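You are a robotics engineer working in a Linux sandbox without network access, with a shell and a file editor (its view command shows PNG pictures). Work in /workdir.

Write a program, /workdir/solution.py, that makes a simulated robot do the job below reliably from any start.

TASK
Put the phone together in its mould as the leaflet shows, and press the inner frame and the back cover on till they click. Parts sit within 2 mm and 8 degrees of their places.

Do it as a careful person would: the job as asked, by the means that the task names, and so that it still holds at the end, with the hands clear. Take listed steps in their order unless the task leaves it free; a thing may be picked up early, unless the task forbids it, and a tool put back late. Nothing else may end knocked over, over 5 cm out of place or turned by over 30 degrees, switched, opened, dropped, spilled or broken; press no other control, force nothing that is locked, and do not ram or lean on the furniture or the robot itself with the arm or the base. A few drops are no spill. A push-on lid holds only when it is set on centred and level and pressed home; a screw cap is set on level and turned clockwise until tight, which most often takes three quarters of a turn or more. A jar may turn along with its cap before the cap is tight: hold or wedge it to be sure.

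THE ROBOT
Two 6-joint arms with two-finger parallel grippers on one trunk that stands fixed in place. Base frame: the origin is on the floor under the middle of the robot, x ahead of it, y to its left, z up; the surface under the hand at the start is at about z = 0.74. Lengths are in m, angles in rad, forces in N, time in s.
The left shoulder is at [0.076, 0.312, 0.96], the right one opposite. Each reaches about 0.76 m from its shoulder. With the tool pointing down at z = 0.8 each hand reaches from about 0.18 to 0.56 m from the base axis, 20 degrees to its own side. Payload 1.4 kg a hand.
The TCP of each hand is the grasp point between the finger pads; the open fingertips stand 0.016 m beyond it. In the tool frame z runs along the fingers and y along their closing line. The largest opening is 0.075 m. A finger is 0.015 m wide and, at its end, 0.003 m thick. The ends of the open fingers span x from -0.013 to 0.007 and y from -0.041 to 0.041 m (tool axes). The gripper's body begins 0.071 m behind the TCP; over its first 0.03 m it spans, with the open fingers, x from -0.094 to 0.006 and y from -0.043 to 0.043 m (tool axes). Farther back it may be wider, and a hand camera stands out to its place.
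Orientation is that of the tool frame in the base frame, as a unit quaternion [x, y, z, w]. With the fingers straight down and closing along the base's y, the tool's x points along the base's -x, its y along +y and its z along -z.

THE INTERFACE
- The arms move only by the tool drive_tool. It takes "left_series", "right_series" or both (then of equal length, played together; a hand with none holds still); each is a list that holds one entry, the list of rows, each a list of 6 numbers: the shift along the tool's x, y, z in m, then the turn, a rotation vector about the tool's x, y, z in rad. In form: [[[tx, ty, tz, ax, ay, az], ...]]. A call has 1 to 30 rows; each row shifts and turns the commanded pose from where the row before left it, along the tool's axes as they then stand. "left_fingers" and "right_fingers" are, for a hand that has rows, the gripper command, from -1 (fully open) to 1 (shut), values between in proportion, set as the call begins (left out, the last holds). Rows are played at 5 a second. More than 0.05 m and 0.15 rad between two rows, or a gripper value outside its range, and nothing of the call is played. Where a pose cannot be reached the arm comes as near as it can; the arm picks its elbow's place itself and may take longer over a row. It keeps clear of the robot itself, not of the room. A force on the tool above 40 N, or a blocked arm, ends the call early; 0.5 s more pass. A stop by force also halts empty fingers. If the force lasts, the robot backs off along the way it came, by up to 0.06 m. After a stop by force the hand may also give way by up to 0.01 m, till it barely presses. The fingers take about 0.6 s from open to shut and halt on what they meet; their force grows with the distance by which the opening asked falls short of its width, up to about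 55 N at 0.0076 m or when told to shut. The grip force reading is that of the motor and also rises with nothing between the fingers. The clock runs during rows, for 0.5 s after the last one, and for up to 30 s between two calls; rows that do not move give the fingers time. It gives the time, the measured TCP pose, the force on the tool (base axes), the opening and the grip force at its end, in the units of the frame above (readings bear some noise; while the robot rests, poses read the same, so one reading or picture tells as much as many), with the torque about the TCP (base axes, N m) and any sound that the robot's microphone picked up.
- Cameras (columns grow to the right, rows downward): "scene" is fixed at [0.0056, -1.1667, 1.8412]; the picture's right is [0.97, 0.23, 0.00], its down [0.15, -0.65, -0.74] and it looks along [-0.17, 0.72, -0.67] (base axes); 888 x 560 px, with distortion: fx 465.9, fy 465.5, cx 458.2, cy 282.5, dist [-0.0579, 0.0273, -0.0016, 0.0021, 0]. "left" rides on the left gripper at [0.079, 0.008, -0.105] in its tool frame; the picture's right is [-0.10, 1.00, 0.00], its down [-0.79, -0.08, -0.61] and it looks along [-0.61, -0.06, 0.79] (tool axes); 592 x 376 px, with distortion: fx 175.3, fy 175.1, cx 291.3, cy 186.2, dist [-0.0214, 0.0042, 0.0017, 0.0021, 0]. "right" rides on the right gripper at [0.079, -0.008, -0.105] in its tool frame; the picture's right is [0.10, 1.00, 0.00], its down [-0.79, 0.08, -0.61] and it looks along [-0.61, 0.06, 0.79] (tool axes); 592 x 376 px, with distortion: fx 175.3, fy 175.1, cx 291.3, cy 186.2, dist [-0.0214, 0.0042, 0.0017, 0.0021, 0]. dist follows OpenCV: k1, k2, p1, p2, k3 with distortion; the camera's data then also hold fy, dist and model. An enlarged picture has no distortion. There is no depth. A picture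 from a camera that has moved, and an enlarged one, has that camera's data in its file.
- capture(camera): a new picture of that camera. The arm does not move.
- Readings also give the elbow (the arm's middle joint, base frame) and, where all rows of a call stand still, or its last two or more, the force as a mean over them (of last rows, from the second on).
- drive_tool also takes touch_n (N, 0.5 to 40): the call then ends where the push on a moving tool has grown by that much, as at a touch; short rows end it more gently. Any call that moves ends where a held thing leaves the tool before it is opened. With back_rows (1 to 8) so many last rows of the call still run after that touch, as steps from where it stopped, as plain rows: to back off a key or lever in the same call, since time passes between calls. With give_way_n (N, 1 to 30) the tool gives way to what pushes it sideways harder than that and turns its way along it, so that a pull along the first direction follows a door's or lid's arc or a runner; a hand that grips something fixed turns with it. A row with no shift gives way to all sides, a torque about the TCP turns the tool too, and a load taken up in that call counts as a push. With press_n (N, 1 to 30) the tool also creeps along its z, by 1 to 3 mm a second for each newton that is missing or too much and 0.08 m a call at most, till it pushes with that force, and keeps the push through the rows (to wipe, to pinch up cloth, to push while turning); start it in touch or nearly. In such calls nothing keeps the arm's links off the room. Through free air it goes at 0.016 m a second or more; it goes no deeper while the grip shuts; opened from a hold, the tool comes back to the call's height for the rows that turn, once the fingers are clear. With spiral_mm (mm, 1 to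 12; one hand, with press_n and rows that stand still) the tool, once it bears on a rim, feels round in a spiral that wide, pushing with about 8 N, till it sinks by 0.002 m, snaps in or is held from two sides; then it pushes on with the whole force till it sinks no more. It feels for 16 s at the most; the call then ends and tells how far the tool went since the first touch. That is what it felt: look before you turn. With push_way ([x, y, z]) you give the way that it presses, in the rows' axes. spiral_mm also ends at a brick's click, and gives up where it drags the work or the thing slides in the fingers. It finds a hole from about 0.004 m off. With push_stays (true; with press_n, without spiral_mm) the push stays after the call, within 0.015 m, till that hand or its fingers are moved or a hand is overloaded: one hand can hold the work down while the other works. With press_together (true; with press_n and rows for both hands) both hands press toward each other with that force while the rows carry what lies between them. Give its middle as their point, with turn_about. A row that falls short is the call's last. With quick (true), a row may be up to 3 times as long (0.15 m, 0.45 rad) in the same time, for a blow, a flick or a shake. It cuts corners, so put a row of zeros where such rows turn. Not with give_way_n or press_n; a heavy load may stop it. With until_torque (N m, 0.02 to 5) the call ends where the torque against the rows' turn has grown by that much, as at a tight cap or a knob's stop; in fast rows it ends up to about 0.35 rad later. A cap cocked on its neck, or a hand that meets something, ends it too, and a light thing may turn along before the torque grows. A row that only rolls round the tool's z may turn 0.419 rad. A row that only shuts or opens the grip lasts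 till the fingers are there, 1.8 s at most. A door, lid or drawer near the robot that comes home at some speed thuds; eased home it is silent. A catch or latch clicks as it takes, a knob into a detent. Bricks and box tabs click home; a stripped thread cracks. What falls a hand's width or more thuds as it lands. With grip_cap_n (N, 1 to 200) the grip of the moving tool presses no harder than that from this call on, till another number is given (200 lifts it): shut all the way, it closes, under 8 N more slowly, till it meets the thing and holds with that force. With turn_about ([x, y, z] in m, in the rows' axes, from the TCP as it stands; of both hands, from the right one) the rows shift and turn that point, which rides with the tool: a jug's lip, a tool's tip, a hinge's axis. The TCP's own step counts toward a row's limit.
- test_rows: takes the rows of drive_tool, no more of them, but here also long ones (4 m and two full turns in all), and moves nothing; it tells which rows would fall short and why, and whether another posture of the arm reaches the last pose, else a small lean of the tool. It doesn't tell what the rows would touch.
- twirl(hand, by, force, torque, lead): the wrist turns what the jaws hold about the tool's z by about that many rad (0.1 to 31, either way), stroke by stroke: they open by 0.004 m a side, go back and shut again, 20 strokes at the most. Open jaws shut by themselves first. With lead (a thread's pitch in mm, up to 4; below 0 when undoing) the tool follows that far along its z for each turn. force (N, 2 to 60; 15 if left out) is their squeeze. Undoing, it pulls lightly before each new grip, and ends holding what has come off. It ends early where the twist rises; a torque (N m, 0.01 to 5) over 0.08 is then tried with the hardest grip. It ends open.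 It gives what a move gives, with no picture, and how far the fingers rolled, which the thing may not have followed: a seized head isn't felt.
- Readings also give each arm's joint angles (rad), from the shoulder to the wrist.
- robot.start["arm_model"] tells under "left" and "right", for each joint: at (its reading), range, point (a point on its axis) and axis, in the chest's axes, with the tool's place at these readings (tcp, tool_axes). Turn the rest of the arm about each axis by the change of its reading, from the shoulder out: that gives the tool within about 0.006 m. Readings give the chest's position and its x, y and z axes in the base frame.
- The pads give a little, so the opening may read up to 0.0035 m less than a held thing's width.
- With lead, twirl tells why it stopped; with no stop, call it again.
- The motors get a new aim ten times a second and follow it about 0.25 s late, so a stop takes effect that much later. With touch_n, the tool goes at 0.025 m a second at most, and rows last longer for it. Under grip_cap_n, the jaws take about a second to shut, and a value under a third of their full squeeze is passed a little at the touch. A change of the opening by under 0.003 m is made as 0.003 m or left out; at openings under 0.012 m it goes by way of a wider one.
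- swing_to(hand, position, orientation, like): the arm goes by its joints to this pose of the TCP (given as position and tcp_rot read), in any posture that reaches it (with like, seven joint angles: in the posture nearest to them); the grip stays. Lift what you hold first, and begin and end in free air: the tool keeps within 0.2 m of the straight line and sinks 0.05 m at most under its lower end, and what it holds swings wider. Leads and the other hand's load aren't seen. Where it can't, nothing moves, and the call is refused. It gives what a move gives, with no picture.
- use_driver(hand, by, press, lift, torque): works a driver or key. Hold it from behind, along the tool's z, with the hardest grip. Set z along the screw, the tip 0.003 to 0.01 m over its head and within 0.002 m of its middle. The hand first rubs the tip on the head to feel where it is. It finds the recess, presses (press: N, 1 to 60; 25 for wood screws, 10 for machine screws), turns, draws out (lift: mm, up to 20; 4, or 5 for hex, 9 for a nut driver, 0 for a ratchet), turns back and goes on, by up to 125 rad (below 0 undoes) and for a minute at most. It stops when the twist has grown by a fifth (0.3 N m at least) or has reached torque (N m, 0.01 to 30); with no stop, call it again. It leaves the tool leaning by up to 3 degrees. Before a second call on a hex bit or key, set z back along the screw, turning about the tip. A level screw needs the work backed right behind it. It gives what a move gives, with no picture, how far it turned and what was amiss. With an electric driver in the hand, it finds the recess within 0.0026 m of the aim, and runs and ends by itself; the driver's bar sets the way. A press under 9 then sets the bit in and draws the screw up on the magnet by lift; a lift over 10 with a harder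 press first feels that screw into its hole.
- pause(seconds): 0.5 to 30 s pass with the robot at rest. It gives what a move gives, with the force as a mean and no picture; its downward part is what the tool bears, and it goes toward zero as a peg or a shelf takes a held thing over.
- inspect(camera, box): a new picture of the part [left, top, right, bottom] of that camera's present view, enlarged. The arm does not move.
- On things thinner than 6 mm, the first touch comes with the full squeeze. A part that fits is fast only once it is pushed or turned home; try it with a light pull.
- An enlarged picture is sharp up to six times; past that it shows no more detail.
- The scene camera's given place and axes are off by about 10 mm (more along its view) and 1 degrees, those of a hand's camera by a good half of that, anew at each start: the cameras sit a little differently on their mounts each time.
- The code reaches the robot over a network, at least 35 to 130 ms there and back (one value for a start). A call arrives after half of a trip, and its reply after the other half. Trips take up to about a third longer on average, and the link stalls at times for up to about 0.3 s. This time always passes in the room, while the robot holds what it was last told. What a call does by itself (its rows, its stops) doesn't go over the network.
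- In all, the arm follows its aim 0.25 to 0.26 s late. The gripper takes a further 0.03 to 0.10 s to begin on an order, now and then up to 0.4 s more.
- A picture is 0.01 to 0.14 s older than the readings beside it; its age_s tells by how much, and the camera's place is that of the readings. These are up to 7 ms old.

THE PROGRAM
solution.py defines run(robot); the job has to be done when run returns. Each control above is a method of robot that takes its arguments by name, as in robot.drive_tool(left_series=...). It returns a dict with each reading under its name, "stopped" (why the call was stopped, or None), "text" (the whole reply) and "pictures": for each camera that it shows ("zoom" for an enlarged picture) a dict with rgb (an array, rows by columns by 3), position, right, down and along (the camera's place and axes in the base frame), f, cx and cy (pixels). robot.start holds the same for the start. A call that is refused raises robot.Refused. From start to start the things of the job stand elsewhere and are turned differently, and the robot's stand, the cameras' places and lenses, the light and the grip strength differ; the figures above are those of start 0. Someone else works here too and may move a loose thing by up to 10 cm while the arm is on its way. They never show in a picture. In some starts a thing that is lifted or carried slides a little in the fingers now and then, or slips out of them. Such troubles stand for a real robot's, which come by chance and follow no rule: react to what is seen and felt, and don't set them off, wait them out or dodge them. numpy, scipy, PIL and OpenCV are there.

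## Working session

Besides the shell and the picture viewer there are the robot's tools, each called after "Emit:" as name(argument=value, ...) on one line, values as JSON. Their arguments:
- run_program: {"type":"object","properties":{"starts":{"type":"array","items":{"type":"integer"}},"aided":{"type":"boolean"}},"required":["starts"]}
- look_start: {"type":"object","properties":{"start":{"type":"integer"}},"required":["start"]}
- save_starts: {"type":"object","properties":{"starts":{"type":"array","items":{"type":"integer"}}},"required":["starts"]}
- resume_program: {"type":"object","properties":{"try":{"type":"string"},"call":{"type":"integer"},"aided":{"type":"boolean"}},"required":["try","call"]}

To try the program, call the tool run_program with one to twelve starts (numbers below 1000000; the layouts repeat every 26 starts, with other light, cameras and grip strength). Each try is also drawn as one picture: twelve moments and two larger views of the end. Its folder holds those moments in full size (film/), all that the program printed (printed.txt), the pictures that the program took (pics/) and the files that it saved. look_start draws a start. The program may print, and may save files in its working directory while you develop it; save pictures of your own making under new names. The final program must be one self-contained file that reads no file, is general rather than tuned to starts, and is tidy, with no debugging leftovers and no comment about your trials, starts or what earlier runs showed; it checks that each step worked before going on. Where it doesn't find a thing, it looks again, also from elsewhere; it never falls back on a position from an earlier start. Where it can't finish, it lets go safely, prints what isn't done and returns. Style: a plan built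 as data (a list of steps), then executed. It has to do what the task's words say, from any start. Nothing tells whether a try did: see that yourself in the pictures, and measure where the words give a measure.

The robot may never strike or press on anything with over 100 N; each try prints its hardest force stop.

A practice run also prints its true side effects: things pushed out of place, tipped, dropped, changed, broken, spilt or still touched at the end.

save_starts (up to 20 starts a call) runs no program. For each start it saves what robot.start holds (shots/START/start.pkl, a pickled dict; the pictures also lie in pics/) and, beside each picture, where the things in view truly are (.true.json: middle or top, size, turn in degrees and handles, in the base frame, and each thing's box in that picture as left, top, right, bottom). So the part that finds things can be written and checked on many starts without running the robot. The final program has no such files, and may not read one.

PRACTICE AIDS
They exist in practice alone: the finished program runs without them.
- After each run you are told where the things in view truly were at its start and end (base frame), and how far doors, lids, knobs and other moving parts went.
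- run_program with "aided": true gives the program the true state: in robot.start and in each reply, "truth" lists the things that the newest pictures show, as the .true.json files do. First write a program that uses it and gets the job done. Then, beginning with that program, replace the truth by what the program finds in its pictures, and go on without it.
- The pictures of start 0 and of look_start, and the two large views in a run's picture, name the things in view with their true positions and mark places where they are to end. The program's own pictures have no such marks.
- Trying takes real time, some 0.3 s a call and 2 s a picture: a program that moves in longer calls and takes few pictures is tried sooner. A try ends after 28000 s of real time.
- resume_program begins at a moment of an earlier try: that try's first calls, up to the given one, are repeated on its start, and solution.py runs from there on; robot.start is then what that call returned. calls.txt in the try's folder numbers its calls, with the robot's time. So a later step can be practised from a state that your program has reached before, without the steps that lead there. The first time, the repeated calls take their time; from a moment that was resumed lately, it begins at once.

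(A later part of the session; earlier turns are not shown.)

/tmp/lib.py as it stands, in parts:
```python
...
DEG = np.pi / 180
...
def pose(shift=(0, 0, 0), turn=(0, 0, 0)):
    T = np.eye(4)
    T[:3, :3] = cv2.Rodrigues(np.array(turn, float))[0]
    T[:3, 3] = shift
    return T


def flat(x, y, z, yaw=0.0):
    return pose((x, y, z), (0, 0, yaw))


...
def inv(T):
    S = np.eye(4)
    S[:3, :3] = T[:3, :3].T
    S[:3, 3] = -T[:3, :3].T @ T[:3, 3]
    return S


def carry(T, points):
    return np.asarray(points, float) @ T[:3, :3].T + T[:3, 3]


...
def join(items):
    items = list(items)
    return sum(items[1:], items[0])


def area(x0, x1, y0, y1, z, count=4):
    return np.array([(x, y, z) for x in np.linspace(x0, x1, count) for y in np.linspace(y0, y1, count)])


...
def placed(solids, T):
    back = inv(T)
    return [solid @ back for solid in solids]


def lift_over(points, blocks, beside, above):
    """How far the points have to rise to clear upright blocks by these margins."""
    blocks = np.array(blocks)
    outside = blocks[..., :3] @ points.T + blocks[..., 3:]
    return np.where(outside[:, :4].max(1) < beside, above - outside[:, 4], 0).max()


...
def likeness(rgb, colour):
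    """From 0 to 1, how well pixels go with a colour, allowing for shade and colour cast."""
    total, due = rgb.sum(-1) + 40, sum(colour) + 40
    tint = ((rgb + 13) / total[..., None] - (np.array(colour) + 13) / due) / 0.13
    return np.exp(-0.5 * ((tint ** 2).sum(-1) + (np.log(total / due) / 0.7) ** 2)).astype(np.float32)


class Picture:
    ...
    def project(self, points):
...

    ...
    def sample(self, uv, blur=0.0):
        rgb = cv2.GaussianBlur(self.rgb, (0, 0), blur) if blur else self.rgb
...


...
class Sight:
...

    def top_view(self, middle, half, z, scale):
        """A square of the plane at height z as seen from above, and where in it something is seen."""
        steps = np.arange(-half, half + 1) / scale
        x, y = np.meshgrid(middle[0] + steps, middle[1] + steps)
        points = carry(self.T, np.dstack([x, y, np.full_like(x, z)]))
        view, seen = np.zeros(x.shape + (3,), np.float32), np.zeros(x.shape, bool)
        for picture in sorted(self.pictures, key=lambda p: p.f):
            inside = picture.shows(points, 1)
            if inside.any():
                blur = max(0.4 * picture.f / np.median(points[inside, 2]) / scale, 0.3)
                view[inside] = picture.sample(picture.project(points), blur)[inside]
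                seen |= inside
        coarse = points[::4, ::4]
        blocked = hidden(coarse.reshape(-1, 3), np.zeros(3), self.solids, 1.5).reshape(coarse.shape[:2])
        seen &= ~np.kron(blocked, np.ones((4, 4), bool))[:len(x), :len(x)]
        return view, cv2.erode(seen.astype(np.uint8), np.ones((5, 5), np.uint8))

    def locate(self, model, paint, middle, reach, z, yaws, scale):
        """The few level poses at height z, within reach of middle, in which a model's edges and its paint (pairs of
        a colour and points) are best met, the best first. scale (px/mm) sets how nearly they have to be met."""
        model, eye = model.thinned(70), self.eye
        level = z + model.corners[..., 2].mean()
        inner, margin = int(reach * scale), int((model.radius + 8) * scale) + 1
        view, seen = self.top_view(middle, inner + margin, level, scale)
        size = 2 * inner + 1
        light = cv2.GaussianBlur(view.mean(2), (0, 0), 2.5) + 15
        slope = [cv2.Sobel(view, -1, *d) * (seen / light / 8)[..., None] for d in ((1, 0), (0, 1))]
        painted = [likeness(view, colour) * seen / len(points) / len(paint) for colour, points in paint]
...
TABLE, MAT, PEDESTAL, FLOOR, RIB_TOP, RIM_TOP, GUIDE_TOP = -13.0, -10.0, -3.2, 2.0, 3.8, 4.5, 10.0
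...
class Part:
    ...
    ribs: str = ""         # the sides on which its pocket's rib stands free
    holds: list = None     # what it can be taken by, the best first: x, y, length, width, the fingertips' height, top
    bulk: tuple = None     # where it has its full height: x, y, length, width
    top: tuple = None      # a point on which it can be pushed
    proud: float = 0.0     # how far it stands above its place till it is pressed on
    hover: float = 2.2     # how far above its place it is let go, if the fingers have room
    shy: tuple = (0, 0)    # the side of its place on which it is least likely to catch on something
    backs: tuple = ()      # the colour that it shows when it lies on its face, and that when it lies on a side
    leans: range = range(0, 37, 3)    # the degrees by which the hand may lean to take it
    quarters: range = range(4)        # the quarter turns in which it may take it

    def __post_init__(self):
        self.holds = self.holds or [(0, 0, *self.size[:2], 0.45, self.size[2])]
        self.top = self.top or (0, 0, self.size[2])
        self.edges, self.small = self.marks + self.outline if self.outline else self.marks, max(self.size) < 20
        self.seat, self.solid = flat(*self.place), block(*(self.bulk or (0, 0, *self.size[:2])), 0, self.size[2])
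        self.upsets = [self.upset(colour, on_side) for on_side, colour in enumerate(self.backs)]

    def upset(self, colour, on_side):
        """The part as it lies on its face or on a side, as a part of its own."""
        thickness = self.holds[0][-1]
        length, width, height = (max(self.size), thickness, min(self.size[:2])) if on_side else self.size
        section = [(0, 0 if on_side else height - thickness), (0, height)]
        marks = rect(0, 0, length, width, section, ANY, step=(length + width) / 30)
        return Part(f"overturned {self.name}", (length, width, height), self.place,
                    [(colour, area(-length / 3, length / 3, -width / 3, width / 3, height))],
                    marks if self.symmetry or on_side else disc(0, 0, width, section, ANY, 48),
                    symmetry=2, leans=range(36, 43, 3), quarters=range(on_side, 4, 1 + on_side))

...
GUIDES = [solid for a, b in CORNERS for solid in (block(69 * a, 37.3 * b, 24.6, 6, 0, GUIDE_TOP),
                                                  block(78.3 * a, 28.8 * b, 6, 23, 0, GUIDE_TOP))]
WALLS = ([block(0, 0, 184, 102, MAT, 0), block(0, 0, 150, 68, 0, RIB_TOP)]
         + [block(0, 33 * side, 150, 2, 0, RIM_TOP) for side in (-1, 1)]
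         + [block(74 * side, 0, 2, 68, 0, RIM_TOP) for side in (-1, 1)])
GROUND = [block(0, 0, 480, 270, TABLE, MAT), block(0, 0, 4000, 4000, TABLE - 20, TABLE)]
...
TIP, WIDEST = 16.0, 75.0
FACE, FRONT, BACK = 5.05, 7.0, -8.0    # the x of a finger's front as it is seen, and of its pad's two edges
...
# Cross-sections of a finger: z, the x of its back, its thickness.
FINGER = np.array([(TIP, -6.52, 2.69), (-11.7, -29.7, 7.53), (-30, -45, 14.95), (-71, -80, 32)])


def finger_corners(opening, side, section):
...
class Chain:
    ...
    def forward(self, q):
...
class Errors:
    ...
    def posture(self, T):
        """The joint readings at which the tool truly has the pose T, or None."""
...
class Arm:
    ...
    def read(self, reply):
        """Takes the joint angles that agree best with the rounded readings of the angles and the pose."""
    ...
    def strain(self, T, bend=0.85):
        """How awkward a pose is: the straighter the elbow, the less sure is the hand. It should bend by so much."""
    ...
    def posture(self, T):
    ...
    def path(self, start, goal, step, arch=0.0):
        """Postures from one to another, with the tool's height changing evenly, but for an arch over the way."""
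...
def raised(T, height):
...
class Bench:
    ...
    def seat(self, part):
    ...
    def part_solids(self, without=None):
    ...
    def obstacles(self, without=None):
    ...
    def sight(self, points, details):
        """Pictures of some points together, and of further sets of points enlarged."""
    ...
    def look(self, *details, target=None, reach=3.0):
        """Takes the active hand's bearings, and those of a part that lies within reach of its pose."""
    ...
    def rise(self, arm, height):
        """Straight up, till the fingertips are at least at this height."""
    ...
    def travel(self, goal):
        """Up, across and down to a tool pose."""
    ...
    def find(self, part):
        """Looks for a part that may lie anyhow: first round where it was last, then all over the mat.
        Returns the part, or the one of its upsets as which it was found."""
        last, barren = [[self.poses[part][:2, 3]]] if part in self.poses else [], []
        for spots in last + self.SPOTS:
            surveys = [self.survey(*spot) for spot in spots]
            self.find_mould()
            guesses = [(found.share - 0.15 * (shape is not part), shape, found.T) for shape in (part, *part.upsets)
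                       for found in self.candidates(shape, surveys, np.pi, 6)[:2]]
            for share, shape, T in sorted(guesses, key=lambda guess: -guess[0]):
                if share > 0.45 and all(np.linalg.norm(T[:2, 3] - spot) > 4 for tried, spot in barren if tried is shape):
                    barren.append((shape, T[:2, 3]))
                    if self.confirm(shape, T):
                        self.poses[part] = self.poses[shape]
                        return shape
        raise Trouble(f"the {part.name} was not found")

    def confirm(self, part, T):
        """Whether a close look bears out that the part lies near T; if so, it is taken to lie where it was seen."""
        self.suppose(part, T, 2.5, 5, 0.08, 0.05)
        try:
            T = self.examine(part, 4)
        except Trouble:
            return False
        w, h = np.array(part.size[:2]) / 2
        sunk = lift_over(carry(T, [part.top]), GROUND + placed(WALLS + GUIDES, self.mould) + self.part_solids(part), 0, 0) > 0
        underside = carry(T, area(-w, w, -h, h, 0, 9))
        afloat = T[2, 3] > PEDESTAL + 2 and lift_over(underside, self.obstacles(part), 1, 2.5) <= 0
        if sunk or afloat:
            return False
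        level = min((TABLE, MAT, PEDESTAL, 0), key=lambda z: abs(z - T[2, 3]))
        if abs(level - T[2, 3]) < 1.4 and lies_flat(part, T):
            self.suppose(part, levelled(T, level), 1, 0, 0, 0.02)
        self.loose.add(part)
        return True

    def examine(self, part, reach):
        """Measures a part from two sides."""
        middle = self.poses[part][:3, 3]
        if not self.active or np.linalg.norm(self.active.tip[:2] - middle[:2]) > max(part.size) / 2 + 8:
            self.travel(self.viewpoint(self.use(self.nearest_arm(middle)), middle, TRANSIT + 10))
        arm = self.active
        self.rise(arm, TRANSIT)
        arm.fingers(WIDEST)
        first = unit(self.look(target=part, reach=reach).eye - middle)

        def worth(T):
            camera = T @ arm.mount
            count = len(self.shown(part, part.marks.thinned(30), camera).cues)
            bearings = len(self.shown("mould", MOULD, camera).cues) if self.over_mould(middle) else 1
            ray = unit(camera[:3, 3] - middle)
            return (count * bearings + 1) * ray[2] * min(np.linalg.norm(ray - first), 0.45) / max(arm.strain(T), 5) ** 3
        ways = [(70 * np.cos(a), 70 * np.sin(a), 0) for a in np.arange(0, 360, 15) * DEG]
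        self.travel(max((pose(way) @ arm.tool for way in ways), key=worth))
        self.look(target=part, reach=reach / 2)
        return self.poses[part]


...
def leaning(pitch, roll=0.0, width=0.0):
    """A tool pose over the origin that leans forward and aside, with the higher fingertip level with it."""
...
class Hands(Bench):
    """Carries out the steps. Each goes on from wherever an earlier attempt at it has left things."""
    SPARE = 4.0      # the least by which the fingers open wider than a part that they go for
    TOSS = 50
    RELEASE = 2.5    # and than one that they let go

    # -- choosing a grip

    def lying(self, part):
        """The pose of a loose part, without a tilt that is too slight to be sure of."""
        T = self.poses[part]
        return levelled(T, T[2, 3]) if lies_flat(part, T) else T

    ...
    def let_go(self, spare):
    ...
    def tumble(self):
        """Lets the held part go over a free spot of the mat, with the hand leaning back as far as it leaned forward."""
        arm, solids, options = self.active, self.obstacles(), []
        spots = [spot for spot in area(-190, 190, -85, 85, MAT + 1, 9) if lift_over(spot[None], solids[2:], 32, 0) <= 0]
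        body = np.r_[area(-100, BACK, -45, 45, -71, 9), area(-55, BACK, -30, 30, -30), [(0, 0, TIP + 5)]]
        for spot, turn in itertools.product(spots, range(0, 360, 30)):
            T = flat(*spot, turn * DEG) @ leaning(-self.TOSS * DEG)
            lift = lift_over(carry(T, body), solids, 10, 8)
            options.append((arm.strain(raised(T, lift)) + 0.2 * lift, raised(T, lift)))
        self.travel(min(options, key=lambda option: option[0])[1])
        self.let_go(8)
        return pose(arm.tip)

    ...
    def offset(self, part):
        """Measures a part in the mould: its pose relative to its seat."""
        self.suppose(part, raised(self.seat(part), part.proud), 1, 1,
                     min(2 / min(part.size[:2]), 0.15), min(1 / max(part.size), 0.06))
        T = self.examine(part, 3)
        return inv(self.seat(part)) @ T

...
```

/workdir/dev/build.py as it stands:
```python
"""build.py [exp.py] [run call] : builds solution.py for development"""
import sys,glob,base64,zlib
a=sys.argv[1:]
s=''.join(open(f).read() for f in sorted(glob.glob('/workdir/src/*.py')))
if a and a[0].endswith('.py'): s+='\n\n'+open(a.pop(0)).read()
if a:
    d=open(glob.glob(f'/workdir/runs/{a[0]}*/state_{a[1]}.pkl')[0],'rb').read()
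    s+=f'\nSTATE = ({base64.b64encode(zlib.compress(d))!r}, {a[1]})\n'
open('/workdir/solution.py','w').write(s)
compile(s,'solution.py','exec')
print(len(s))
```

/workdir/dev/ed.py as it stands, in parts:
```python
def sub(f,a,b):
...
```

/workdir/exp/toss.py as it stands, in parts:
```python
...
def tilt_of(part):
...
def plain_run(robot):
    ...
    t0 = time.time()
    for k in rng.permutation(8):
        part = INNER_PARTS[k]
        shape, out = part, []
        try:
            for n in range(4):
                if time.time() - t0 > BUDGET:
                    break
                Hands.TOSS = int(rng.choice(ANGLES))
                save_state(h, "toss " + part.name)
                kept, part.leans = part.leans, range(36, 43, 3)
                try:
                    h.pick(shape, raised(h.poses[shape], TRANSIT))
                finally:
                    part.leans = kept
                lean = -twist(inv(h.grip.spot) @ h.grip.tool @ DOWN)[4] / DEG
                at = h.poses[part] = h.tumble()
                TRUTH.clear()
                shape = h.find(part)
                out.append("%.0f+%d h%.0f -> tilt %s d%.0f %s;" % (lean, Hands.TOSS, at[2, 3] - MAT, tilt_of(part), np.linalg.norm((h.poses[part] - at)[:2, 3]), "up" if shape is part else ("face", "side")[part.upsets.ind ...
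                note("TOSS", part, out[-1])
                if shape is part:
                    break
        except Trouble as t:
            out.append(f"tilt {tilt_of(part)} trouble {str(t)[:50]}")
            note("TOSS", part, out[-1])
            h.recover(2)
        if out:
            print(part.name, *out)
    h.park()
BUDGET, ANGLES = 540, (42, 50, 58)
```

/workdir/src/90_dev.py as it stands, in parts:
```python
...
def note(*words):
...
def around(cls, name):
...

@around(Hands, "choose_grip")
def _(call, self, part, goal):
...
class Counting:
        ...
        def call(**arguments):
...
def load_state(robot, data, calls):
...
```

```bash
cd /workdir && python3 - <<'EOF'
import sys; sys.path.insert(0,'dev')
from ed import sub
sub('10_edges.py','''    def top_view(self, middle, half, z, scale):''','''    def paint_met(self, paint, T):
        """How well the last picture shows a thing's paint (pairs of a colour and points) at a pose."""
        picture = self.pictures[-1]
        return np.mean([likeness(picture.sample(picture.project(carry(self.T @ T, points))), colour).mean()
                        for colour, points in paint])

    def top_view(self, middle, half, z, scale):''')
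sub('10_edges.py','''height z, within reach of middle, in which a model's edges and its paint (pairs of
        a colour and points) are best met, the best first. scale (px/mm) sets how nearly they have to be met."""''','''height z, within reach of middle, in which a model's edges and its paint are best
        met, the best first. scale (px/mm) sets how nearly they have to be met."""''')
sub('50_bench.py','''            T = self.examine(part, 4)
        except Trouble:
            return False
        w, h = np.array(part.size[:2]) / 2
        sunk = lift_over(carry(T, [part.top]), GROUND + placed(WALLS + GUIDES, self.mould) + self.part_solids(part), 0, 0) > 0
        underside = carry(T, area(-w, w, -h, h, 0, 9))
        afloat = T[2, 3] > PEDESTAL + 2 and lift_over(underside, self.obstacles(part), 1, 2.5) <= 0
        if sunk or afloat:
            return False
''','''            sight = self.examine(part, 4)
        except Trouble:
            return False
        T, solids, (w, h) = self.poses[part], self.obstacles(part), np.array(part.size[:2]) / 2
        sunk = lift_over(carry(T, [(0, 0, part.size[2])]), solids, 0, 0) > 0
        afloat = T[2, 3] > PEDESTAL + 2 and lift_over(carry(T, area(-w, w, -h, h, 0, 9)), solids, 1, 2.5) <= 0
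        if sunk or afloat or sight.paint_met(part.paint, T) < 0.35:
            return False
''')
sub('50_bench.py','''        """Measures a part from two sides."""''','''        """Measures a part from two sides, and returns the second sight."""''')
sub('50_bench.py','''        self.look(target=part, reach=reach / 2)
        return self.poses[part]''','''        return self.look(target=part, reach=reach / 2)''')
sub('50_bench.py','''                if share > 0.45 and all(np.linalg.norm(T[:2, 3] - spot) > 4 for tried, spot in barren if tried is shape):
                    barren.append((shape, T[:2, 3]))
''','''                if share > 0.45 and all(np.linalg.norm(T[:2, 3] - spot) > 4 for spot in barren[shape]):
                    barren[shape].append(T[:2, 3])
''')
sub('50_bench.py','''        last, barren = [[self.poses[part][:2, 3]]] if part in self.poses else [], []
''','''        last = [[self.poses[part][:2, 3]]] if part in self.poses else []
        barren = {shape: [] for shape in (part, *part.upsets)}
''')
sub('50_bench.py','''for shape in (part, *part.upsets)
                       for found''','''for shape in barren
                       for found''')
sub('60_job.py','''        T = self.examine(part, 3)
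        return inv(self.seat(part)) @ T''','''        self.examine(part, 3)
        return inv(self.seat(part)) @ self.poses[part]''')
sub('60_job.py','''    TOSS = 50
''','')
sub('60_job.py','''        """Lets the held part go over a free spot of the mat, with the hand leaning back as far as it leaned forward."""
        arm, solids, options = self.active, self.obstacles(), []
        spots = [spot for spot in area(-190, 190, -85, 85, MAT + 1, 9) if lift_over(spot[None], solids[2:], 32, 0) <= 0]
        body = np.r_[area(-100, BACK, -45, 45, -71, 9), area(-55, BACK, -30, 30, -30), [(0, 0, TIP + 5)]]
        for spot, turn in itertools.product(spots, range(0, 360, 30)):
            T = flat(*spot, turn * DEG) @ leaning(-self.TOSS * DEG)
            lift = lift_over(carry(T, body), solids, 10, 8)
            options.append((arm.strain(raised(T, lift)) + 0.2 * lift, raised(T, lift)))
        self.travel(min(options, key=lambda option: option[0])[1])
        self.let_go(8)
''','''        """Leans the hand back till the held part is past standing on its edge, and lets it topple onto a free spot
        of the mat. Returns that spot."""
        arm, solids, options = self.active, self.obstacles(), []

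        def crowding(spot):
            return sum(lift_over(spot[None], solids, room, 0) > 0 for room in range(5, 45, 4))
        spots = sorted(area(-190, 190, -85, 85, MAT + 1, 17), key=crowding)[:50]
        for spot, turn in itertools.product(spots, range(0, 360, 30)):
            T = flat(*spot, turn * DEG) @ leaning(-60 * DEG)
            lift = lift_over(carry(T, GRIPPER_BACK), solids, 10, 6)
            options.append((arm.strain(raised(T, lift)) + 0.2 * lift + 2 * crowding(spot), raised(T, lift)))
        self.rise(arm, 50)
        self.travel(min(options, key=lambda option: option[0])[1])
        self.let_go(8)
''')
sub('20_models.py','''FINGER = np.array([(TIP, -6.52, 2.69), (-11.7, -29.7, 7.53), (-30, -45, 14.95), (-71, -80, 32)])
''','''FINGER = np.array([(TIP, -6.52, 2.69), (-11.7, -29.7, 7.53), (-30, -45, 14.95), (-71, -80, 32)])
GRIPPER_BACK = area(-96, BACK, -45, 45, -71, 9)    # the face of the body that comes down as the hand leans back
''')
sub('20_models.py','leans=range(36, 43, 3), quarters','leans=(39,), quarters')
sub('20_models.py','''    leans: range = range(0, 37, 3)    # the degrees by which the hand may lean to take it
    quarters: range = range(4)        # the quarter turns in which it may take it
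''','''    leans: tuple = tuple(range(0, 37, 3))    # the degrees by which the hand may lean to take it
    quarters: tuple = (0, 1, 2, 3)           # the quarter turns in which the hand may take it
''')
sub('20_models.py','quarters=range(on_side, 4, 1 + on_side))','quarters=(1, 3) if on_side else self.quarters)')
s=open('exp/toss.py').read()
s=s.replace('''                Hands.TOSS = int(rng.choice(ANGLES))
''','').replace('range(36, 43, 3)','(39,)').replace('Hands.TOSS','60')
s=s.replace('''        except Trouble as t:
            out.append(f"tilt {tilt_of(part)} trouble {str(t)[:50]}")''','''        except (Trouble, ValueError) as t:
            out.append(f"tilt {tilt_of(part)} trouble {str(t)[:50]}")''')
open('exp/toss.py','w').write(s)
s=open('src/90_dev.py').read()
s=s.replace('''@around(Hands, "choose_grip")''','''@around(Sight, "paint_met")
def _(call, self, *a):
    v = call()
    note("     paint", float(v))
    return v


@around(Hands, "choose_grip")''')
open('src/90_dev.py','w').write(s)
EOF
grep -n "def area" -A6 src/10_edges.py; cat src/[0-6]*.py > /tmp/lib.py; awk 'length>120' /tmp/lib.py
cat > /tmp/t.py <<'EOF'
import sys,glob,time,pickle,zlib,base64
exec(''.join(open(f).read() for f in sorted(glob.glob('/workdir/src/*.py'))))
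import os; os.chdir('/tmp')
for r,c in (('091_start8',36),('091_start1',None),('091_start9',None)):
    f=sorted(glob.glob(f'/workdir/runs/{r}/state_*.pkl'))[0]
    h=load_state(None,base64.b64encode(zlib.compress(open(f,'rb').read())),0)
    h.rise=lambda *a:None; h.let_go=lambda *a:None
    for arm in h.arms:
        h.active=arm
        h.travel=lambda T:print(r,arm.side,carry(T,(0,0,TIP)).round(),arm.strain(T),np.array([lift_over(np.array([[*carry(T,(0,0,TIP))[:2],MAT+1]]),h.obstacles(),m,0)>0 for m in range(5,45,4)]).sum(), arm.errors.posture(T))
        t=time.time(); h.tumble(); print(time.time()-t)
EOF
python3 /tmp/t.py
```

```text
89:def area(x0, x1, y0, y1, z, count=4):
90-    return np.array([(x, y, z) for x in np.linspace(x0, x1, count) for y in np.linspace(y0, y1, count)])
91-
92-
93-def ring(w, h, z, count=5):
94-    points = area(-w / 2, w / 2, -h / 2, h / 2, z, count)
95-    return points[np.isclose(np.abs(points[:, :2]), (w / 2, h / 2)).any(1)]
091_start8 right [183.  21.  33.] 2.1099177816323875 3 [-0.2   1.03  1.62  0.85  0.53  1.14]
1.8397786617279053
091_start8 left [-183.  -21.   33.] 1.679707129196133 1 [-0.15  0.88  1.99  0.51  0.54  1.32]
2.043203592300415
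091_start1 right [183.  21.  33.] 2.1455291345797236 3 [-0.08  1.03  1.6   0.58  0.49  1.43]
1.9412195682525635
091_start1 left [-183.  -21.   33.] 2.392466940100126 1 [-0.23  1.11  1.45  1.06  0.57  1.04]
1.7933852672576904
091_start9 right [183.  21.  33.] 3.6783585597833572 3 [-0.16  1.29  1.02  1.08  0.56  1.23]
1.8744869232177734
091_start9 left [-183.  -21.   33.] 2.5702107175474285 1 [-0.12  1.14  1.37  0.85  0.49  1.31]
1.8359062671661377
```

```bash
cd /workdir && sed -i 's/^BUDGET, ANGLES.*/BUDGET = 660/' exp/toss.py && python3 dev/build.py exp/toss.py
```

```text
103952
```

Emit:
run_program(starts=[0,1,3,4,8,9,12,17], aided=true)

```text
start 0: the program ran to its end; ended at 340 s after 203 calls; force stops 0; side effects: none; picture: runs/092_start0/film.png
truly, at the start (base frame, m): green logic board middle [0.388, -0.065, 0.752], turned -87.0 degrees; yellow charging board middle [0.388, 0.225, 0.752], turned -94.0 degrees; large rear camera middle [0.448, -0.055, 0.753], turned -84.0 degrees; small rear camera middle [0.448, -0.115, 0.753], turned -92.0 degrees; earpiece middle [0.363, -0.12, 0.752], turned -94.0 degrees; loudspeaker middle [0.388, 0.285, 0.752], turned -84.0 degrees; slim battery middle [0.551, 0.085, 0.752], turned -87.0 degrees; dark blue inner frame middle [0.548, 0.233, 0.752], turned -90.0 degrees; orange back cover middle [0.548, -0.063, 0.752], turned -90.0 degrees; stripped phone chassis middle [0.443, 0.085, 0.755], turned -90.0 degrees; aluminium phone mould middle [0.443, 0.085, 0.753], turned -90.0 degrees; blue parts mat middle [0.463, 0.085, 0.745], turned -90.0 degrees
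truly, at the end (base frame, m): green logic board middle [0.388, -0.065, 0.752], turned -87.0 degrees; yellow charging board middle [0.497, 0.263, 0.749], turned 155.0 degrees; large rear camera middle [0.448, -0.055, 0.753], turned -84.0 degrees; small rear camera middle [0.503, -0.044, 0.746], turned 62.0 degrees; earpiece middle [0.484, -0.083, 0.745], turned -180.0 degrees; loudspeaker middle [0.388, 0.285, 0.752], turned -84.0 degrees; slim battery middle [0.551, 0.085, 0.752], turned -87.0 degrees; dark blue inner frame middle [0.548, 0.233, 0.752], turned -90.0 degrees; orange back cover middle [0.548, -0.063, 0.752], turned -90.0 degrees; red phone middle [0.651, -0.56, 0.807], turned -90.0 degrees
motor 39+60 h44 -> tilt 0 d11 up;
charging board 39+60 h46 -> tilt 180 d12 face; tilt 15 trouble the left arm was stopped: stopped in row 8 (left h
earpiece 39+60 h43 -> tilt 0 d14 up;
small camera 39+60 h69 -> tilt 0 d12 up;

start 1: the program ran to its end; ended at 352 s after 211 calls; force stops 0; side effects: none; picture: runs/092_start1/film.png
truly, at the start (base frame, m): green logic board middle [0.388, -0.115, 0.752], turned -87.0 degrees; yellow charging board middle [0.388, 0.175, 0.752], turned -94.0 degrees; large rear camera middle [0.448, -0.105, 0.753], turned -84.0 degrees; small rear camera middle [0.448, -0.165, 0.753], turned -92.0 degrees; tiny selfie camera middle [0.403, -0.17, 0.752], turned -87.0 degrees; earpiece middle [0.363, -0.17, 0.752], turned -94.0 degrees; loudspeaker middle [0.388, 0.235, 0.752], turned -84.0 degrees; vibration motor middle [0.448, 0.175, 0.752], turned -92.0 degrees; slim battery middle [0.551, 0.035, 0.752], turned -87.0 degrees; dark blue inner frame middle [0.548, 0.183, 0.752], turned -90.0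 degrees; orange back cover middle [0.548, -0.113, 0.752], turned -90.0 degrees; stripped phone chassis middle [0.443, 0.035, 0.755], turned -90.0 degrees; aluminium phone mould middle [0.443, 0.035, 0.753], turned -90.0 degrees; blue parts mat middle [0.463, 0.035, 0.745], turned -90.0 degrees
truly, at the end (base frame, m): green logic board middle [0.486, -0.091, 0.745], turned -90.0 degrees; yellow charging board middle [0.388, 0.175, 0.752], turned -94.0 degrees; large rear camera middle [0.448, -0.105, 0.753], turned -84.0 degrees; small rear camera middle [0.422, -0.091, 0.746], turned 180.0 degrees; tiny selfie camera middle [0.403, -0.17, 0.752], turned -87.0 degrees; earpiece middle [0.488, -0.136, 0.745], turned 179.0 degrees; loudspeaker middle [0.444, 0.202, 0.745], turned 90.0 degrees; slim battery middle [0.551, 0.035, 0.752], turned -87.0 degrees; dark blue inner frame middle [0.548, 0.183, 0.752], turned -90.0 degrees; orange back cover middle [0.546, -0.112, 0.752], turned -86.0 degrees
earpiece 39+60 h45 -> tilt 0 d13 up;
logic board 39+60 h51 -> tilt 180 d21 face; 39+60 h50 -> tilt 0 d15 up;
loudspeaker 39+60 h47 -> tilt 0 d16 up;
small camera 39+60 h47 -> tilt 0 d10 up;

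start 3: the program ran to its end; ended at 437 s after 278 calls; force stops 0; side effects: none; picture: runs/092_start3/film.png
truly, at the start (base frame, m): green logic board middle [0.497, 0.193, 0.752], turned -42.0 degrees; yellow charging board middle [0.292, 0.398, 0.752], turned -49.0 degrees; large rear camera middle [0.532, 0.243, 0.753], turned -39.0 degrees; small rear camera middle [0.575, 0.2, 0.753], turned -47.0 degrees; loudspeaker middle [0.25, 0.441, 0.752], turned -39.0 degrees; vibration motor middle [0.334, 0.441, 0.752], turned -47.0 degrees; slim battery middle [0.506, 0.414, 0.752], turned -42.0 degrees; dark blue inner frame middle [0.4, 0.517, 0.752], turned -45.0 degrees; orange back cover middle [0.609, 0.308, 0.752], turned -45.0 degrees; stripped phone chassis middle [0.43, 0.338, 0.755], turned -45.0 degrees; aluminium phone mould middle [0.43, 0.338, 0.753], turned -45.0 degrees; blue parts mat middle [0.444, 0.352, 0.745], turned -45.0 degrees
truly, at the end (base frame, m): green logic board middle [0.293, 0.47, 0.745], turned -17.0 degrees; yellow charging board middle [0.292, 0.398, 0.752], turned -49.0 degrees; large rear camera middle [0.359, 0.46, 0.746], turned -157.0 degrees; earpiece middle [0.344, 0.45, 0.745], turned 147.0 degrees; loudspeaker middle [0.246, 0.414, 0.745], turned -9.0 degrees; vibration motor middle [0.377, 0.483, 0.748], turned 78.0 degrees; slim battery middle [0.506, 0.414, 0.752], turned -42.0 degrees; dark blue inner frame middle [0.4, 0.517, 0.752], turned -45.0 degrees; orange back cover middle [0.609, 0.308, 0.752], turned -45.0 degrees; stripped phone chassis middle [0.43, 0.338, 0.755], turned -45.0 degrees; aluminium phone mould middle [0.43, 0.338, 0.753], turned -45.0 degrees; blue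 parts mat middle [0.444, 0.352, 0.745], turned -45.0 degrees
logic board 39+60 h48 -> tilt 180 d11 face; tilt 180 trouble there is no way to take the overturned logic board
loudspeaker 39+60 h64 -> tilt 0 d12 up;
large camera 39+60 h48 -> tilt 0 d57 up;
earpiece 39+60 h49 -> tilt 0 d45 up;
motor 39+60 h64 -> tilt 90 d48 side;

start 4: the program ran to its end; ended at 370 s after 217 calls; force stops 0; side effects: none; picture: runs/092_start4/film.png
truly, at the start (base frame, m): green logic board middle [0.338, -0.215, 0.752], turned -87.0 degrees; yellow charging board middle [0.338, 0.075, 0.752], turned -94.0 degrees; large rear camera middle [0.398, -0.205, 0.753], turned -84.0 degrees; small rear camera middle [0.398, -0.265, 0.753], turned -92.0 degrees; tiny selfie camera middle [0.353, -0.27, 0.752], turned -87.0 degrees; earpiece middle [0.313, -0.27, 0.752], turned -94.0 degrees; loudspeaker middle [0.338, 0.135, 0.752], turned -84.0 degrees; vibration motor middle [0.398, 0.075, 0.752], turned -92.0 degrees; slim battery middle [0.501, -0.065, 0.752], turned -87.0 degrees; dark blue inner frame middle [0.498, 0.083, 0.752], turned -90.0 degrees; orange back cover middle [0.498, -0.213, 0.752], turned -90.0 degrees; stripped phone chassis middle [0.393, -0.065, 0.755], turned -90.0 degrees; aluminium phone mould middle [0.393, -0.065, 0.753], turned -90.0 degrees; blue parts mat middle [0.413, -0.065, 0.745], turned -90.0 degrees; phone leaflet middle [0.677, 0.061, 0.873], turned -93.0 degrees
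truly, at the end (base frame, m): green logic board middle [0.436, -0.217, 0.745], turned 178.0 degrees; yellow charging board middle [0.392, 0.134, 0.745], turned -91.0 degrees; large rear camera middle [0.398, -0.205, 0.753], turned -84.0 degrees; small rear camera middle [0.398, -0.265, 0.753], turned -92.0 degrees; tiny selfie camera middle [0.438, -0.246, 0.745], turned -27.0 degrees; earpiece middle [0.313, -0.27, 0.752], turned -94.0 degrees; loudspeaker middle [0.338, 0.135, 0.752], turned -84.0 degrees; vibration motor middle [0.398, 0.075, 0.752], turned -92.0 degrees; slim battery middle [0.501, -0.065, 0.752], turned -87.0 degrees; dark blue inner frame middle [0.498, 0.083, 0.752], turned -90.0 degrees; orange back cover middle [0.498, -0.213, 0.752], turned -90.0 degrees
charging board 39+60 h45 -> tilt 180 d13 face; 39+60 h45 -> tilt 0 d17 up;
selfie camera 39+60 h45 -> tilt 90 d5 side; 39+60 h44 -> tilt 0 d3 up;
logic board 39+60 h49 -> tilt 180 d18 face;

start 8: the program ran to its end; ended at 315 s after 173 calls; force stops 0; side effects: none; picture: runs/092_start8/film.png
truly, at the start (base frame, m): green logic board middle [0.338, -0.165, 0.752], turned -87.0 degrees; yellow charging board middle [0.338, 0.125, 0.752], turned -94.0 degrees; large rear camera middle [0.398, -0.155, 0.753], turned -84.0 degrees; small rear camera middle [0.398, -0.215, 0.753], turned -92.0 degrees; tiny selfie camera middle [0.353, -0.22, 0.752], turned -87.0 degrees; earpiece middle [0.313, -0.22, 0.752], turned -94.0 degrees; loudspeaker middle [0.338, 0.185, 0.752], turned -84.0 degrees; vibration motor middle [0.398, 0.125, 0.752], turned -92.0 degrees; slim battery middle [0.501, -0.015, 0.752], turned -87.0 degrees; dark blue inner frame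 middle [0.498, 0.133, 0.752], turned -90.0 degrees; orange back cover middle [0.498, -0.163, 0.752], turned -90.0 degrees; stripped phone chassis middle [0.393, -0.015, 0.755], turned -90.0 degrees; aluminium phone mould middle [0.393, -0.015, 0.753], turned -90.0 degrees; blue parts mat middle [0.413, -0.015, 0.745], turned -90.0 degrees
truly, at the end (base frame, m): green logic board middle [0.338, -0.165, 0.752], turned -87.0 degrees; yellow charging board middle [0.338, 0.125, 0.752], turned -94.0 degrees; large rear camera middle [0.437, -0.115, 0.746], turned -180.0 degrees; small rear camera middle [0.437, -0.185, 0.746], turned 177.0 degrees; tiny selfie camera middle [0.353, -0.22, 0.752], turned -87.0 degrees; earpiece middle [0.313, -0.22, 0.752], turned -94.0 degrees; loudspeaker middle [0.338, 0.185, 0.752], turned -84.0 degrees; vibration motor middle [0.399, 0.166, 0.748], turned -177.0 degrees; slim battery middle [0.501, -0.015, 0.752], turned -87.0 degrees; dark blue inner frame middle [0.498, 0.133, 0.752], turned -90.0 degrees; orange back cover middle [0.494, -0.161, 0.752], turned -85.0 degrees; stripped phone chassis middle [0.393, -0.015, 0.755], turned -90.0 degrees; aluminium phone mould middle [0.393, -0.015, 0.753], turned -90.0 degrees; blue parts mat middle [0.413, -0.015, 0.745], turned -90.0 degrees
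small camera 39+60 h44 -> tilt 0 d12 up;
motor 39+60 h47 -> tilt 90 d4 side; tilt 90 trouble the overturned motor is not where it was
large camera 39+60 h50 -> tilt 0 d11 up;
 67, in call
    return self._answer()
           ~~~~~~~~~~~~^^
Refused: it found no way there; nothing moved

start 9: the program ran to its end; ended at 384 s after 222 calls; force stops 0; side effects: none; picture: runs/092_start9/film.png
truly, at the start (base frame, m): green logic board middle [0.438, -0.165, 0.752], turned -87.0 degrees; yellow charging board middle [0.438, 0.125, 0.752], turned -94.0 degrees; large rear camera middle [0.498, -0.155, 0.753], turned -84.0 degrees; small rear camera middle [0.498, -0.215, 0.753], turned -92.0 degrees; earpiece middle [0.413, -0.22, 0.752], turned -94.0 degrees; loudspeaker middle [0.438, 0.185, 0.752], turned -84.0 degrees; slim battery middle [0.601, -0.015, 0.752], turned -87.0 degrees; dark blue inner frame middle [0.598, 0.133, 0.752], turned -90.0 degrees; orange back cover middle [0.598, -0.163, 0.752], turned -90.0 degrees; stripped phone chassis middle [0.493, -0.015, 0.755], turned -90.0 degrees; aluminium phone mould middle [0.493, -0.015, 0.753], turned -90.0 degrees; blue parts mat middle [0.513, -0.015, 0.745], turned -90.0 degrees
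truly, at the end (base frame, m): green logic board middle [0.438, -0.165, 0.752], turned -87.0 degrees; yellow charging board middle [0.463, 0.169, 0.751], turned -142.0 degrees; large rear camera middle [0.538, -0.126, 0.75], turned -179.0 degrees; small rear camera middle [0.537, -0.186, 0.746], turned -179.0 degrees; earpiece middle [0.413, -0.22, 0.752], turned -94.0 degrees; loudspeaker middle [0.438, 0.185, 0.752], turned -85.0 degrees; vibration motor middle [0.502, 0.157, 0.745], turned -14.0 degrees; slim battery middle [0.601, -0.015, 0.752], turned -87.0 degrees; dark blue inner frame middle [0.598, 0.133, 0.752], turned -90.0 degrees; orange back cover middle [0.597, -0.163, 0.752], turned -89.0 degrees
small camera 39+60 h43 -> tilt 0 d12 up;
charging board 39+60 h49 -> tilt 23 d30 up;
large camera 39+60 h48 -> tilt 90 d5 side; tilt 90 trouble the overturned large camera is not where it was
motor 39+60 h47 -> tilt 0 d9 up;

start 12: the program ran to its end; ended at 413 s after 281 calls; force stops 0; side effects: none; picture: runs/092_start12/film.png
truly, at the start (base frame, m): green logic board middle [0.497, 0.193, 0.752], turned -42.0 degrees; yellow charging board middle [0.292, 0.398, 0.752], turned -49.0 degrees; large rear camera middle [0.532, 0.243, 0.753], turned -39.0 degrees; earpiece middle [0.518, 0.136, 0.752], turned -49.0 degrees; loudspeaker middle [0.25, 0.441, 0.752], turned -39.0 degrees; vibration motor middle [0.334, 0.441, 0.752], turned -47.0 degrees; slim battery middle [0.506, 0.414, 0.752], turned -42.0 degrees; dark blue inner frame middle [0.4, 0.517, 0.752], turned -45.0 degrees; orange back cover middle [0.609, 0.308, 0.752], turned -45.0 degrees; stripped phone chassis middle [0.43, 0.338, 0.755], turned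 -45.0 degrees; aluminium phone mould middle [0.43, 0.338, 0.753], turned -45.0 degrees; blue parts mat middle [0.444, 0.352, 0.745], turned -45.0 degrees; phone leaflet middle [0.705, 0.52, 0.873], turned -61.0 degrees
truly, at the end (base frame, m): green logic board middle [0.497, 0.193, 0.752], turned -42.0 degrees; yellow charging board middle [0.292, 0.398, 0.752], turned -49.0 degrees; large rear camera middle [0.532, 0.243, 0.753], turned -39.0 degrees; loudspeaker middle [0.254, 0.392, 0.745], turned -26.0 degrees; vibration motor middle [0.334, 0.441, 0.752], turned -47.0 degrees; slim battery middle [0.506, 0.414, 0.752], turned -42.0 degrees; dark blue inner frame middle [0.4, 0.517, 0.752], turned -45.0 degrees; orange back cover middle [0.609, 0.308, 0.752], turned -45.0 degrees; stripped phone chassis middle [0.43, 0.338, 0.755], turned -45.0 degrees; aluminium phone mould middle [0.43, 0.338, 0.753], turned -45.0 degrees; blue parts mat middle [0.444, 0.352, 0.745], turned -45.0 degrees
small camera 39+60 h45 -> tilt 90 d10 side; tilt 90 trouble the overturned small camera is not where it was
earpiece 39+60 h46 -> tilt 0 d27 up;
loudspeaker tilt 180 trouble the loudspeaker was not found

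start 17: the program ran to its end; ended at 361 s after 192 calls; force stops 0; side effects: none; picture: runs/092_start17/film.png
truly, at the start (base frame, m): green logic board middle [0.388, -0.165, 0.752], turned -87.0 degrees; yellow charging board middle [0.388, 0.125, 0.752], turned -94.0 degrees; large rear camera middle [0.448, -0.155, 0.753], turned -84.0 degrees; small rear camera middle [0.448, -0.215, 0.753], turned -92.0 degrees; earpiece middle [0.363, -0.22, 0.752], turned -94.0 degrees; loudspeaker middle [0.388, 0.185, 0.752], turned -84.0 degrees; slim battery middle [0.551, -0.015, 0.752], turned -87.0 degrees; dark blue inner frame middle [0.548, 0.133, 0.752], turned -90.0 degrees; orange back cover middle [0.548, -0.163, 0.752], turned -90.0 degrees; stripped phone chassis middle [0.443, -0.015, 0.755], turned -90.0 degrees; aluminium phone mould middle [0.443, -0.015, 0.753], turned -90.0 degrees; blue parts mat middle [0.463, -0.015, 0.745], turned -90.0 degrees; phone leaflet middle [0.751, 0.046, 0.873], turned -78.0 degrees
truly, at the end (base frame, m): green logic board middle [0.535, -0.056, 0.753], turned 179.0 degrees; yellow charging board middle [0.388, 0.125, 0.752], turned -94.0 degrees; large rear camera middle [0.448, -0.155, 0.753], turned -84.0 degrees; small rear camera middle [0.535, 0.046, 0.746], turned -177.0 degrees; earpiece middle [0.363, -0.22, 0.752], turned -94.0 degrees; loudspeaker middle [0.388, 0.185, 0.752], turned -84.0 degrees; vibration motor middle [0.442, 0.159, 0.745], turned -7.0 degrees; slim battery middle [0.551, -0.015, 0.752], turned -87.0 degrees; dark blue inner frame middle [0.548, 0.133, 0.752], turned -90.0 degrees; orange back cover middle [0.548, -0.163, 0.752], turned -90.0 degrees
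logic board 39+60 h57 -> tilt 149 d46 face; tilt 150 trouble the overturned logic board is not where it was
small camera 39+60 h56 -> tilt 0 d77 up;
selfie camera 39+60 h56 -> tilt 90 d3 up;
motor 39+60 h46 -> tilt 0 d8 up;
```

```bash
cd /workdir; for r in runs/092_start*; do echo "== $r"; grep -E "paint|TOSS|TROUBLE" $r/log.txt | cut -c1-150 | tr '\n' '|' | sed 's/  */ /g; s/TOSS/\n  TOSS/g' ; echo; done; grep -E "cand|over|TOSS" runs/091_start9/log.txt | tail -12 | cut -c1-230
```

```text
== runs/092_start0
 paint 0.96|
  TOSS motor 39+60 h44 -> tilt 0 d11 up;| paint 0.90|
  TOSS charging board 39+60 h46 -> tilt 180 d12 face;|TROUBLE the left arm was stopped: stopped in row 8 (left hand): the held thing left the tool; the commanded pose is now the measured one c 129|
  TOSS charging board tilt 15 trouble the left arm was stopped: stopped in row 8 (left h| paint 0.97|
  TOSS earpiece 39+60 h43 -> tilt 0 d14 up;| paint 0.92|
  TOSS small camera 39+60 h69 -> tilt 0 d12 up;|
== runs/092_start1
 paint 0.96|
  TOSS earpiece 39+60 h45 -> tilt 0 d13 up;| paint 0.91|
  TOSS logic board 39+60 h51 -> tilt 180 d21 face;| paint 0.86|
  TOSS logic board 39+60 h50 -> tilt 0 d15 up;| paint 0.94|
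  TOSS loudspeaker 39+60 h47 -> tilt 0 d16 up;| paint 0.96|
  TOSS small camera 39+60 h47 -> tilt 0 d10 up;|
== runs/092_start12
TROUBLE the overturned small camera is not where it was c 69| paint 0.82|
  TOSS small camera 39+60 h45 -> tilt 90 d10 side;|TROUBLE the overturned small camera is not where it was c 89|
  TOSS small camera tilt 90 trouble the overturned small camera is not where it was| paint 0.78|
  TOSS earpiece 39+60 h46 -> tilt 0 d27 up;|TROUBLE the loudspeaker is not where it was c 165|TROUBLE the overturned loudspeaker is not where it was c 204|TROUBLE the overturned loudspeaker is not where it was c 207|TROUBLE the loudspeaker is not where it was c 228|TROUBLE the overturned loudspeaker is not where it was c 234| paint 0.09|TROUBLE the overturned loudspeaker is not where it was c 270|TROUBLE the overturned loudspeaker is not where it was c 273|TROUBLE the loudspeaker is not where it was c 279|TROUBLE the loudspeaker was not found c 279|
  TOSS loudspeaker tilt 180 trouble the loudspeaker was not found|
== runs/092_start17
 paint 0.44|
  TOSS logic board 39+60 h57 -> tilt 149 d46 face;|TROUBLE the overturned logic board is not where it was c 82|
  TOSS logic board tilt 150 trouble the overturned logic board is not where it was| paint 0.89|
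  TOSS small camera 39+60 h56 -> tilt 0 d77 up;| paint 0.52|
  TOSS selfie camera 39+60 h56 -> tilt 90 d3 up;| paint 0.96|
  TOSS motor 39+60 h46 -> tilt 0 d8 up;|
== runs/092_start3
 paint 0.59|
  TOSS logic board 39+60 h48 -> tilt 180 d11 face;|TROUBLE there is no way to take the overturned logic board c 68|
  TOSS logic board tilt 180 trouble there is no way to take the overturned logic board| paint 0.80|
  TOSS loudspeaker 39+60 h64 -> tilt 0 d12 up;| paint 0.77|
  TOSS large camera 39+60 h48 -> tilt 0 d57 up;| paint 0.77|
  TOSS earpiece 39+60 h49 -> tilt 0 d45 up;| paint 0.05|TROUBLE the overturned motor is not where it was c 219|TROUBLE the overturned motor is not where it was c 246|TROUBLE the overturned motor is not where it was c 249|TROUBLE the motor is not where it was c 252| paint 0.76|
  TOSS motor 39+60 h64 -> tilt 90 d48 side;|
== runs/092_start4
 paint 0.57|
  TOSS charging board 39+60 h45 -> tilt 180 d13 face;| paint 0.83|
  TOSS charging board 39+60 h45 -> tilt 0 d17 up;|TROUBLE the selfie camera is not where it was c 141| paint 0.74|
  TOSS selfie camera 39+60 h45 -> tilt 90 d5 side;| paint 0.59|
  TOSS selfie camera 39+60 h44 -> tilt 0 d3 up;| paint 0.67|
  TOSS logic board 39+60 h49 -> tilt 180 d18 face;|
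== runs/092_start8
 paint 0.87|
  TOSS small camera 39+60 h44 -> tilt 0 d12 up;| paint 0.61|
  TOSS motor 39+60 h47 -> tilt 90 d4 side;|TROUBLE the overturned motor is not where it was c 129|
  TOSS motor tilt 90 trouble the overturned motor is not where it was| paint 0.98|
  TOSS large camera 39+60 h50 -> tilt 0 d11 up;|
== runs/092_start9
 paint 0.91|
  TOSS small camera 39+60 h43 -> tilt 0 d12 up;| paint 0.86|
  TOSS charging board 39+60 h49 -> tilt 23 d30 up;| paint 0.01|TROUBLE the overturned large camera is not where it was c 152|TROUBLE the large camera is not where it was c 155| paint 0.78|
  TOSS large camera 39+60 h48 -> tilt 90 d5 side;|TROUBLE the overturned large camera is not where it was c 185|
  TOSS large camera tilt 90 trouble the overturned large camera is not where it was| paint 0.97|
  TOSS motor 39+60 h47 -> tilt 0 d9 up;|
TOSS charging board 36+50 h27 -> tilt 180 d15 face;
PICK overturned charging board left spot [0.00 0.00 0.35 0.00 0.00 90.00] roll/pitch [  0. -36.] elbows (1.94 1.93) cost 16.50 cpu 0.14 c 140
  RELEASE overturned charging board [-119.66 -17.62 17.83 -66.52 -65.99 71.00] spare 8 c 161
cand charging board ((0.48 -171.19 -26.36 6.62 -91.96) (0.34 -199.00 -77.36 -1.90 -83.42) (0.30 -131.61 43.66 -8.00 0.06))
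cand overturned charging board ((0.75 -168.32 -24.19 -1.21 87.75) (0.50 -200.36 -70.43 -4.79 5.97) (0.38 -159.69 -24.39 -1.41 -91.75))
TROUBLE the overturned charging board is not where it was c 174
cand charging board ((0.53 151.83 -71.44 12.80 93.39) (0.47 21.76 79.30 2.32 3.06) (0.46 -169.16 -25.80 5.56 -92.17))
cand overturned charging board ((0.76 -167.54 -24.18 -0.97 88.01) (0.59 152.27 -83.65 8.35 -87.14) (0.59 -167.17 -21.06 -9.64 87.63))
cand charging board ((0.54 153.71 -75.42 12.34 93.12) (0.47 -172.90 -32.77 12.73 87.33) (0.38 82.99 20.71 -6.51 0.20))
cand overturned charging board ((0.82 -171.57 -29.58 5.10 87.28) (0.67 154.40 -87.86 10.06 -87.01) (0.56 146.42 -63.60 -14.02 -87.13))
TROUBLE the overturned charging board is not where it was c 227
TOSS charging board 36+50 h26 -> tilt 170 d338 face;
```

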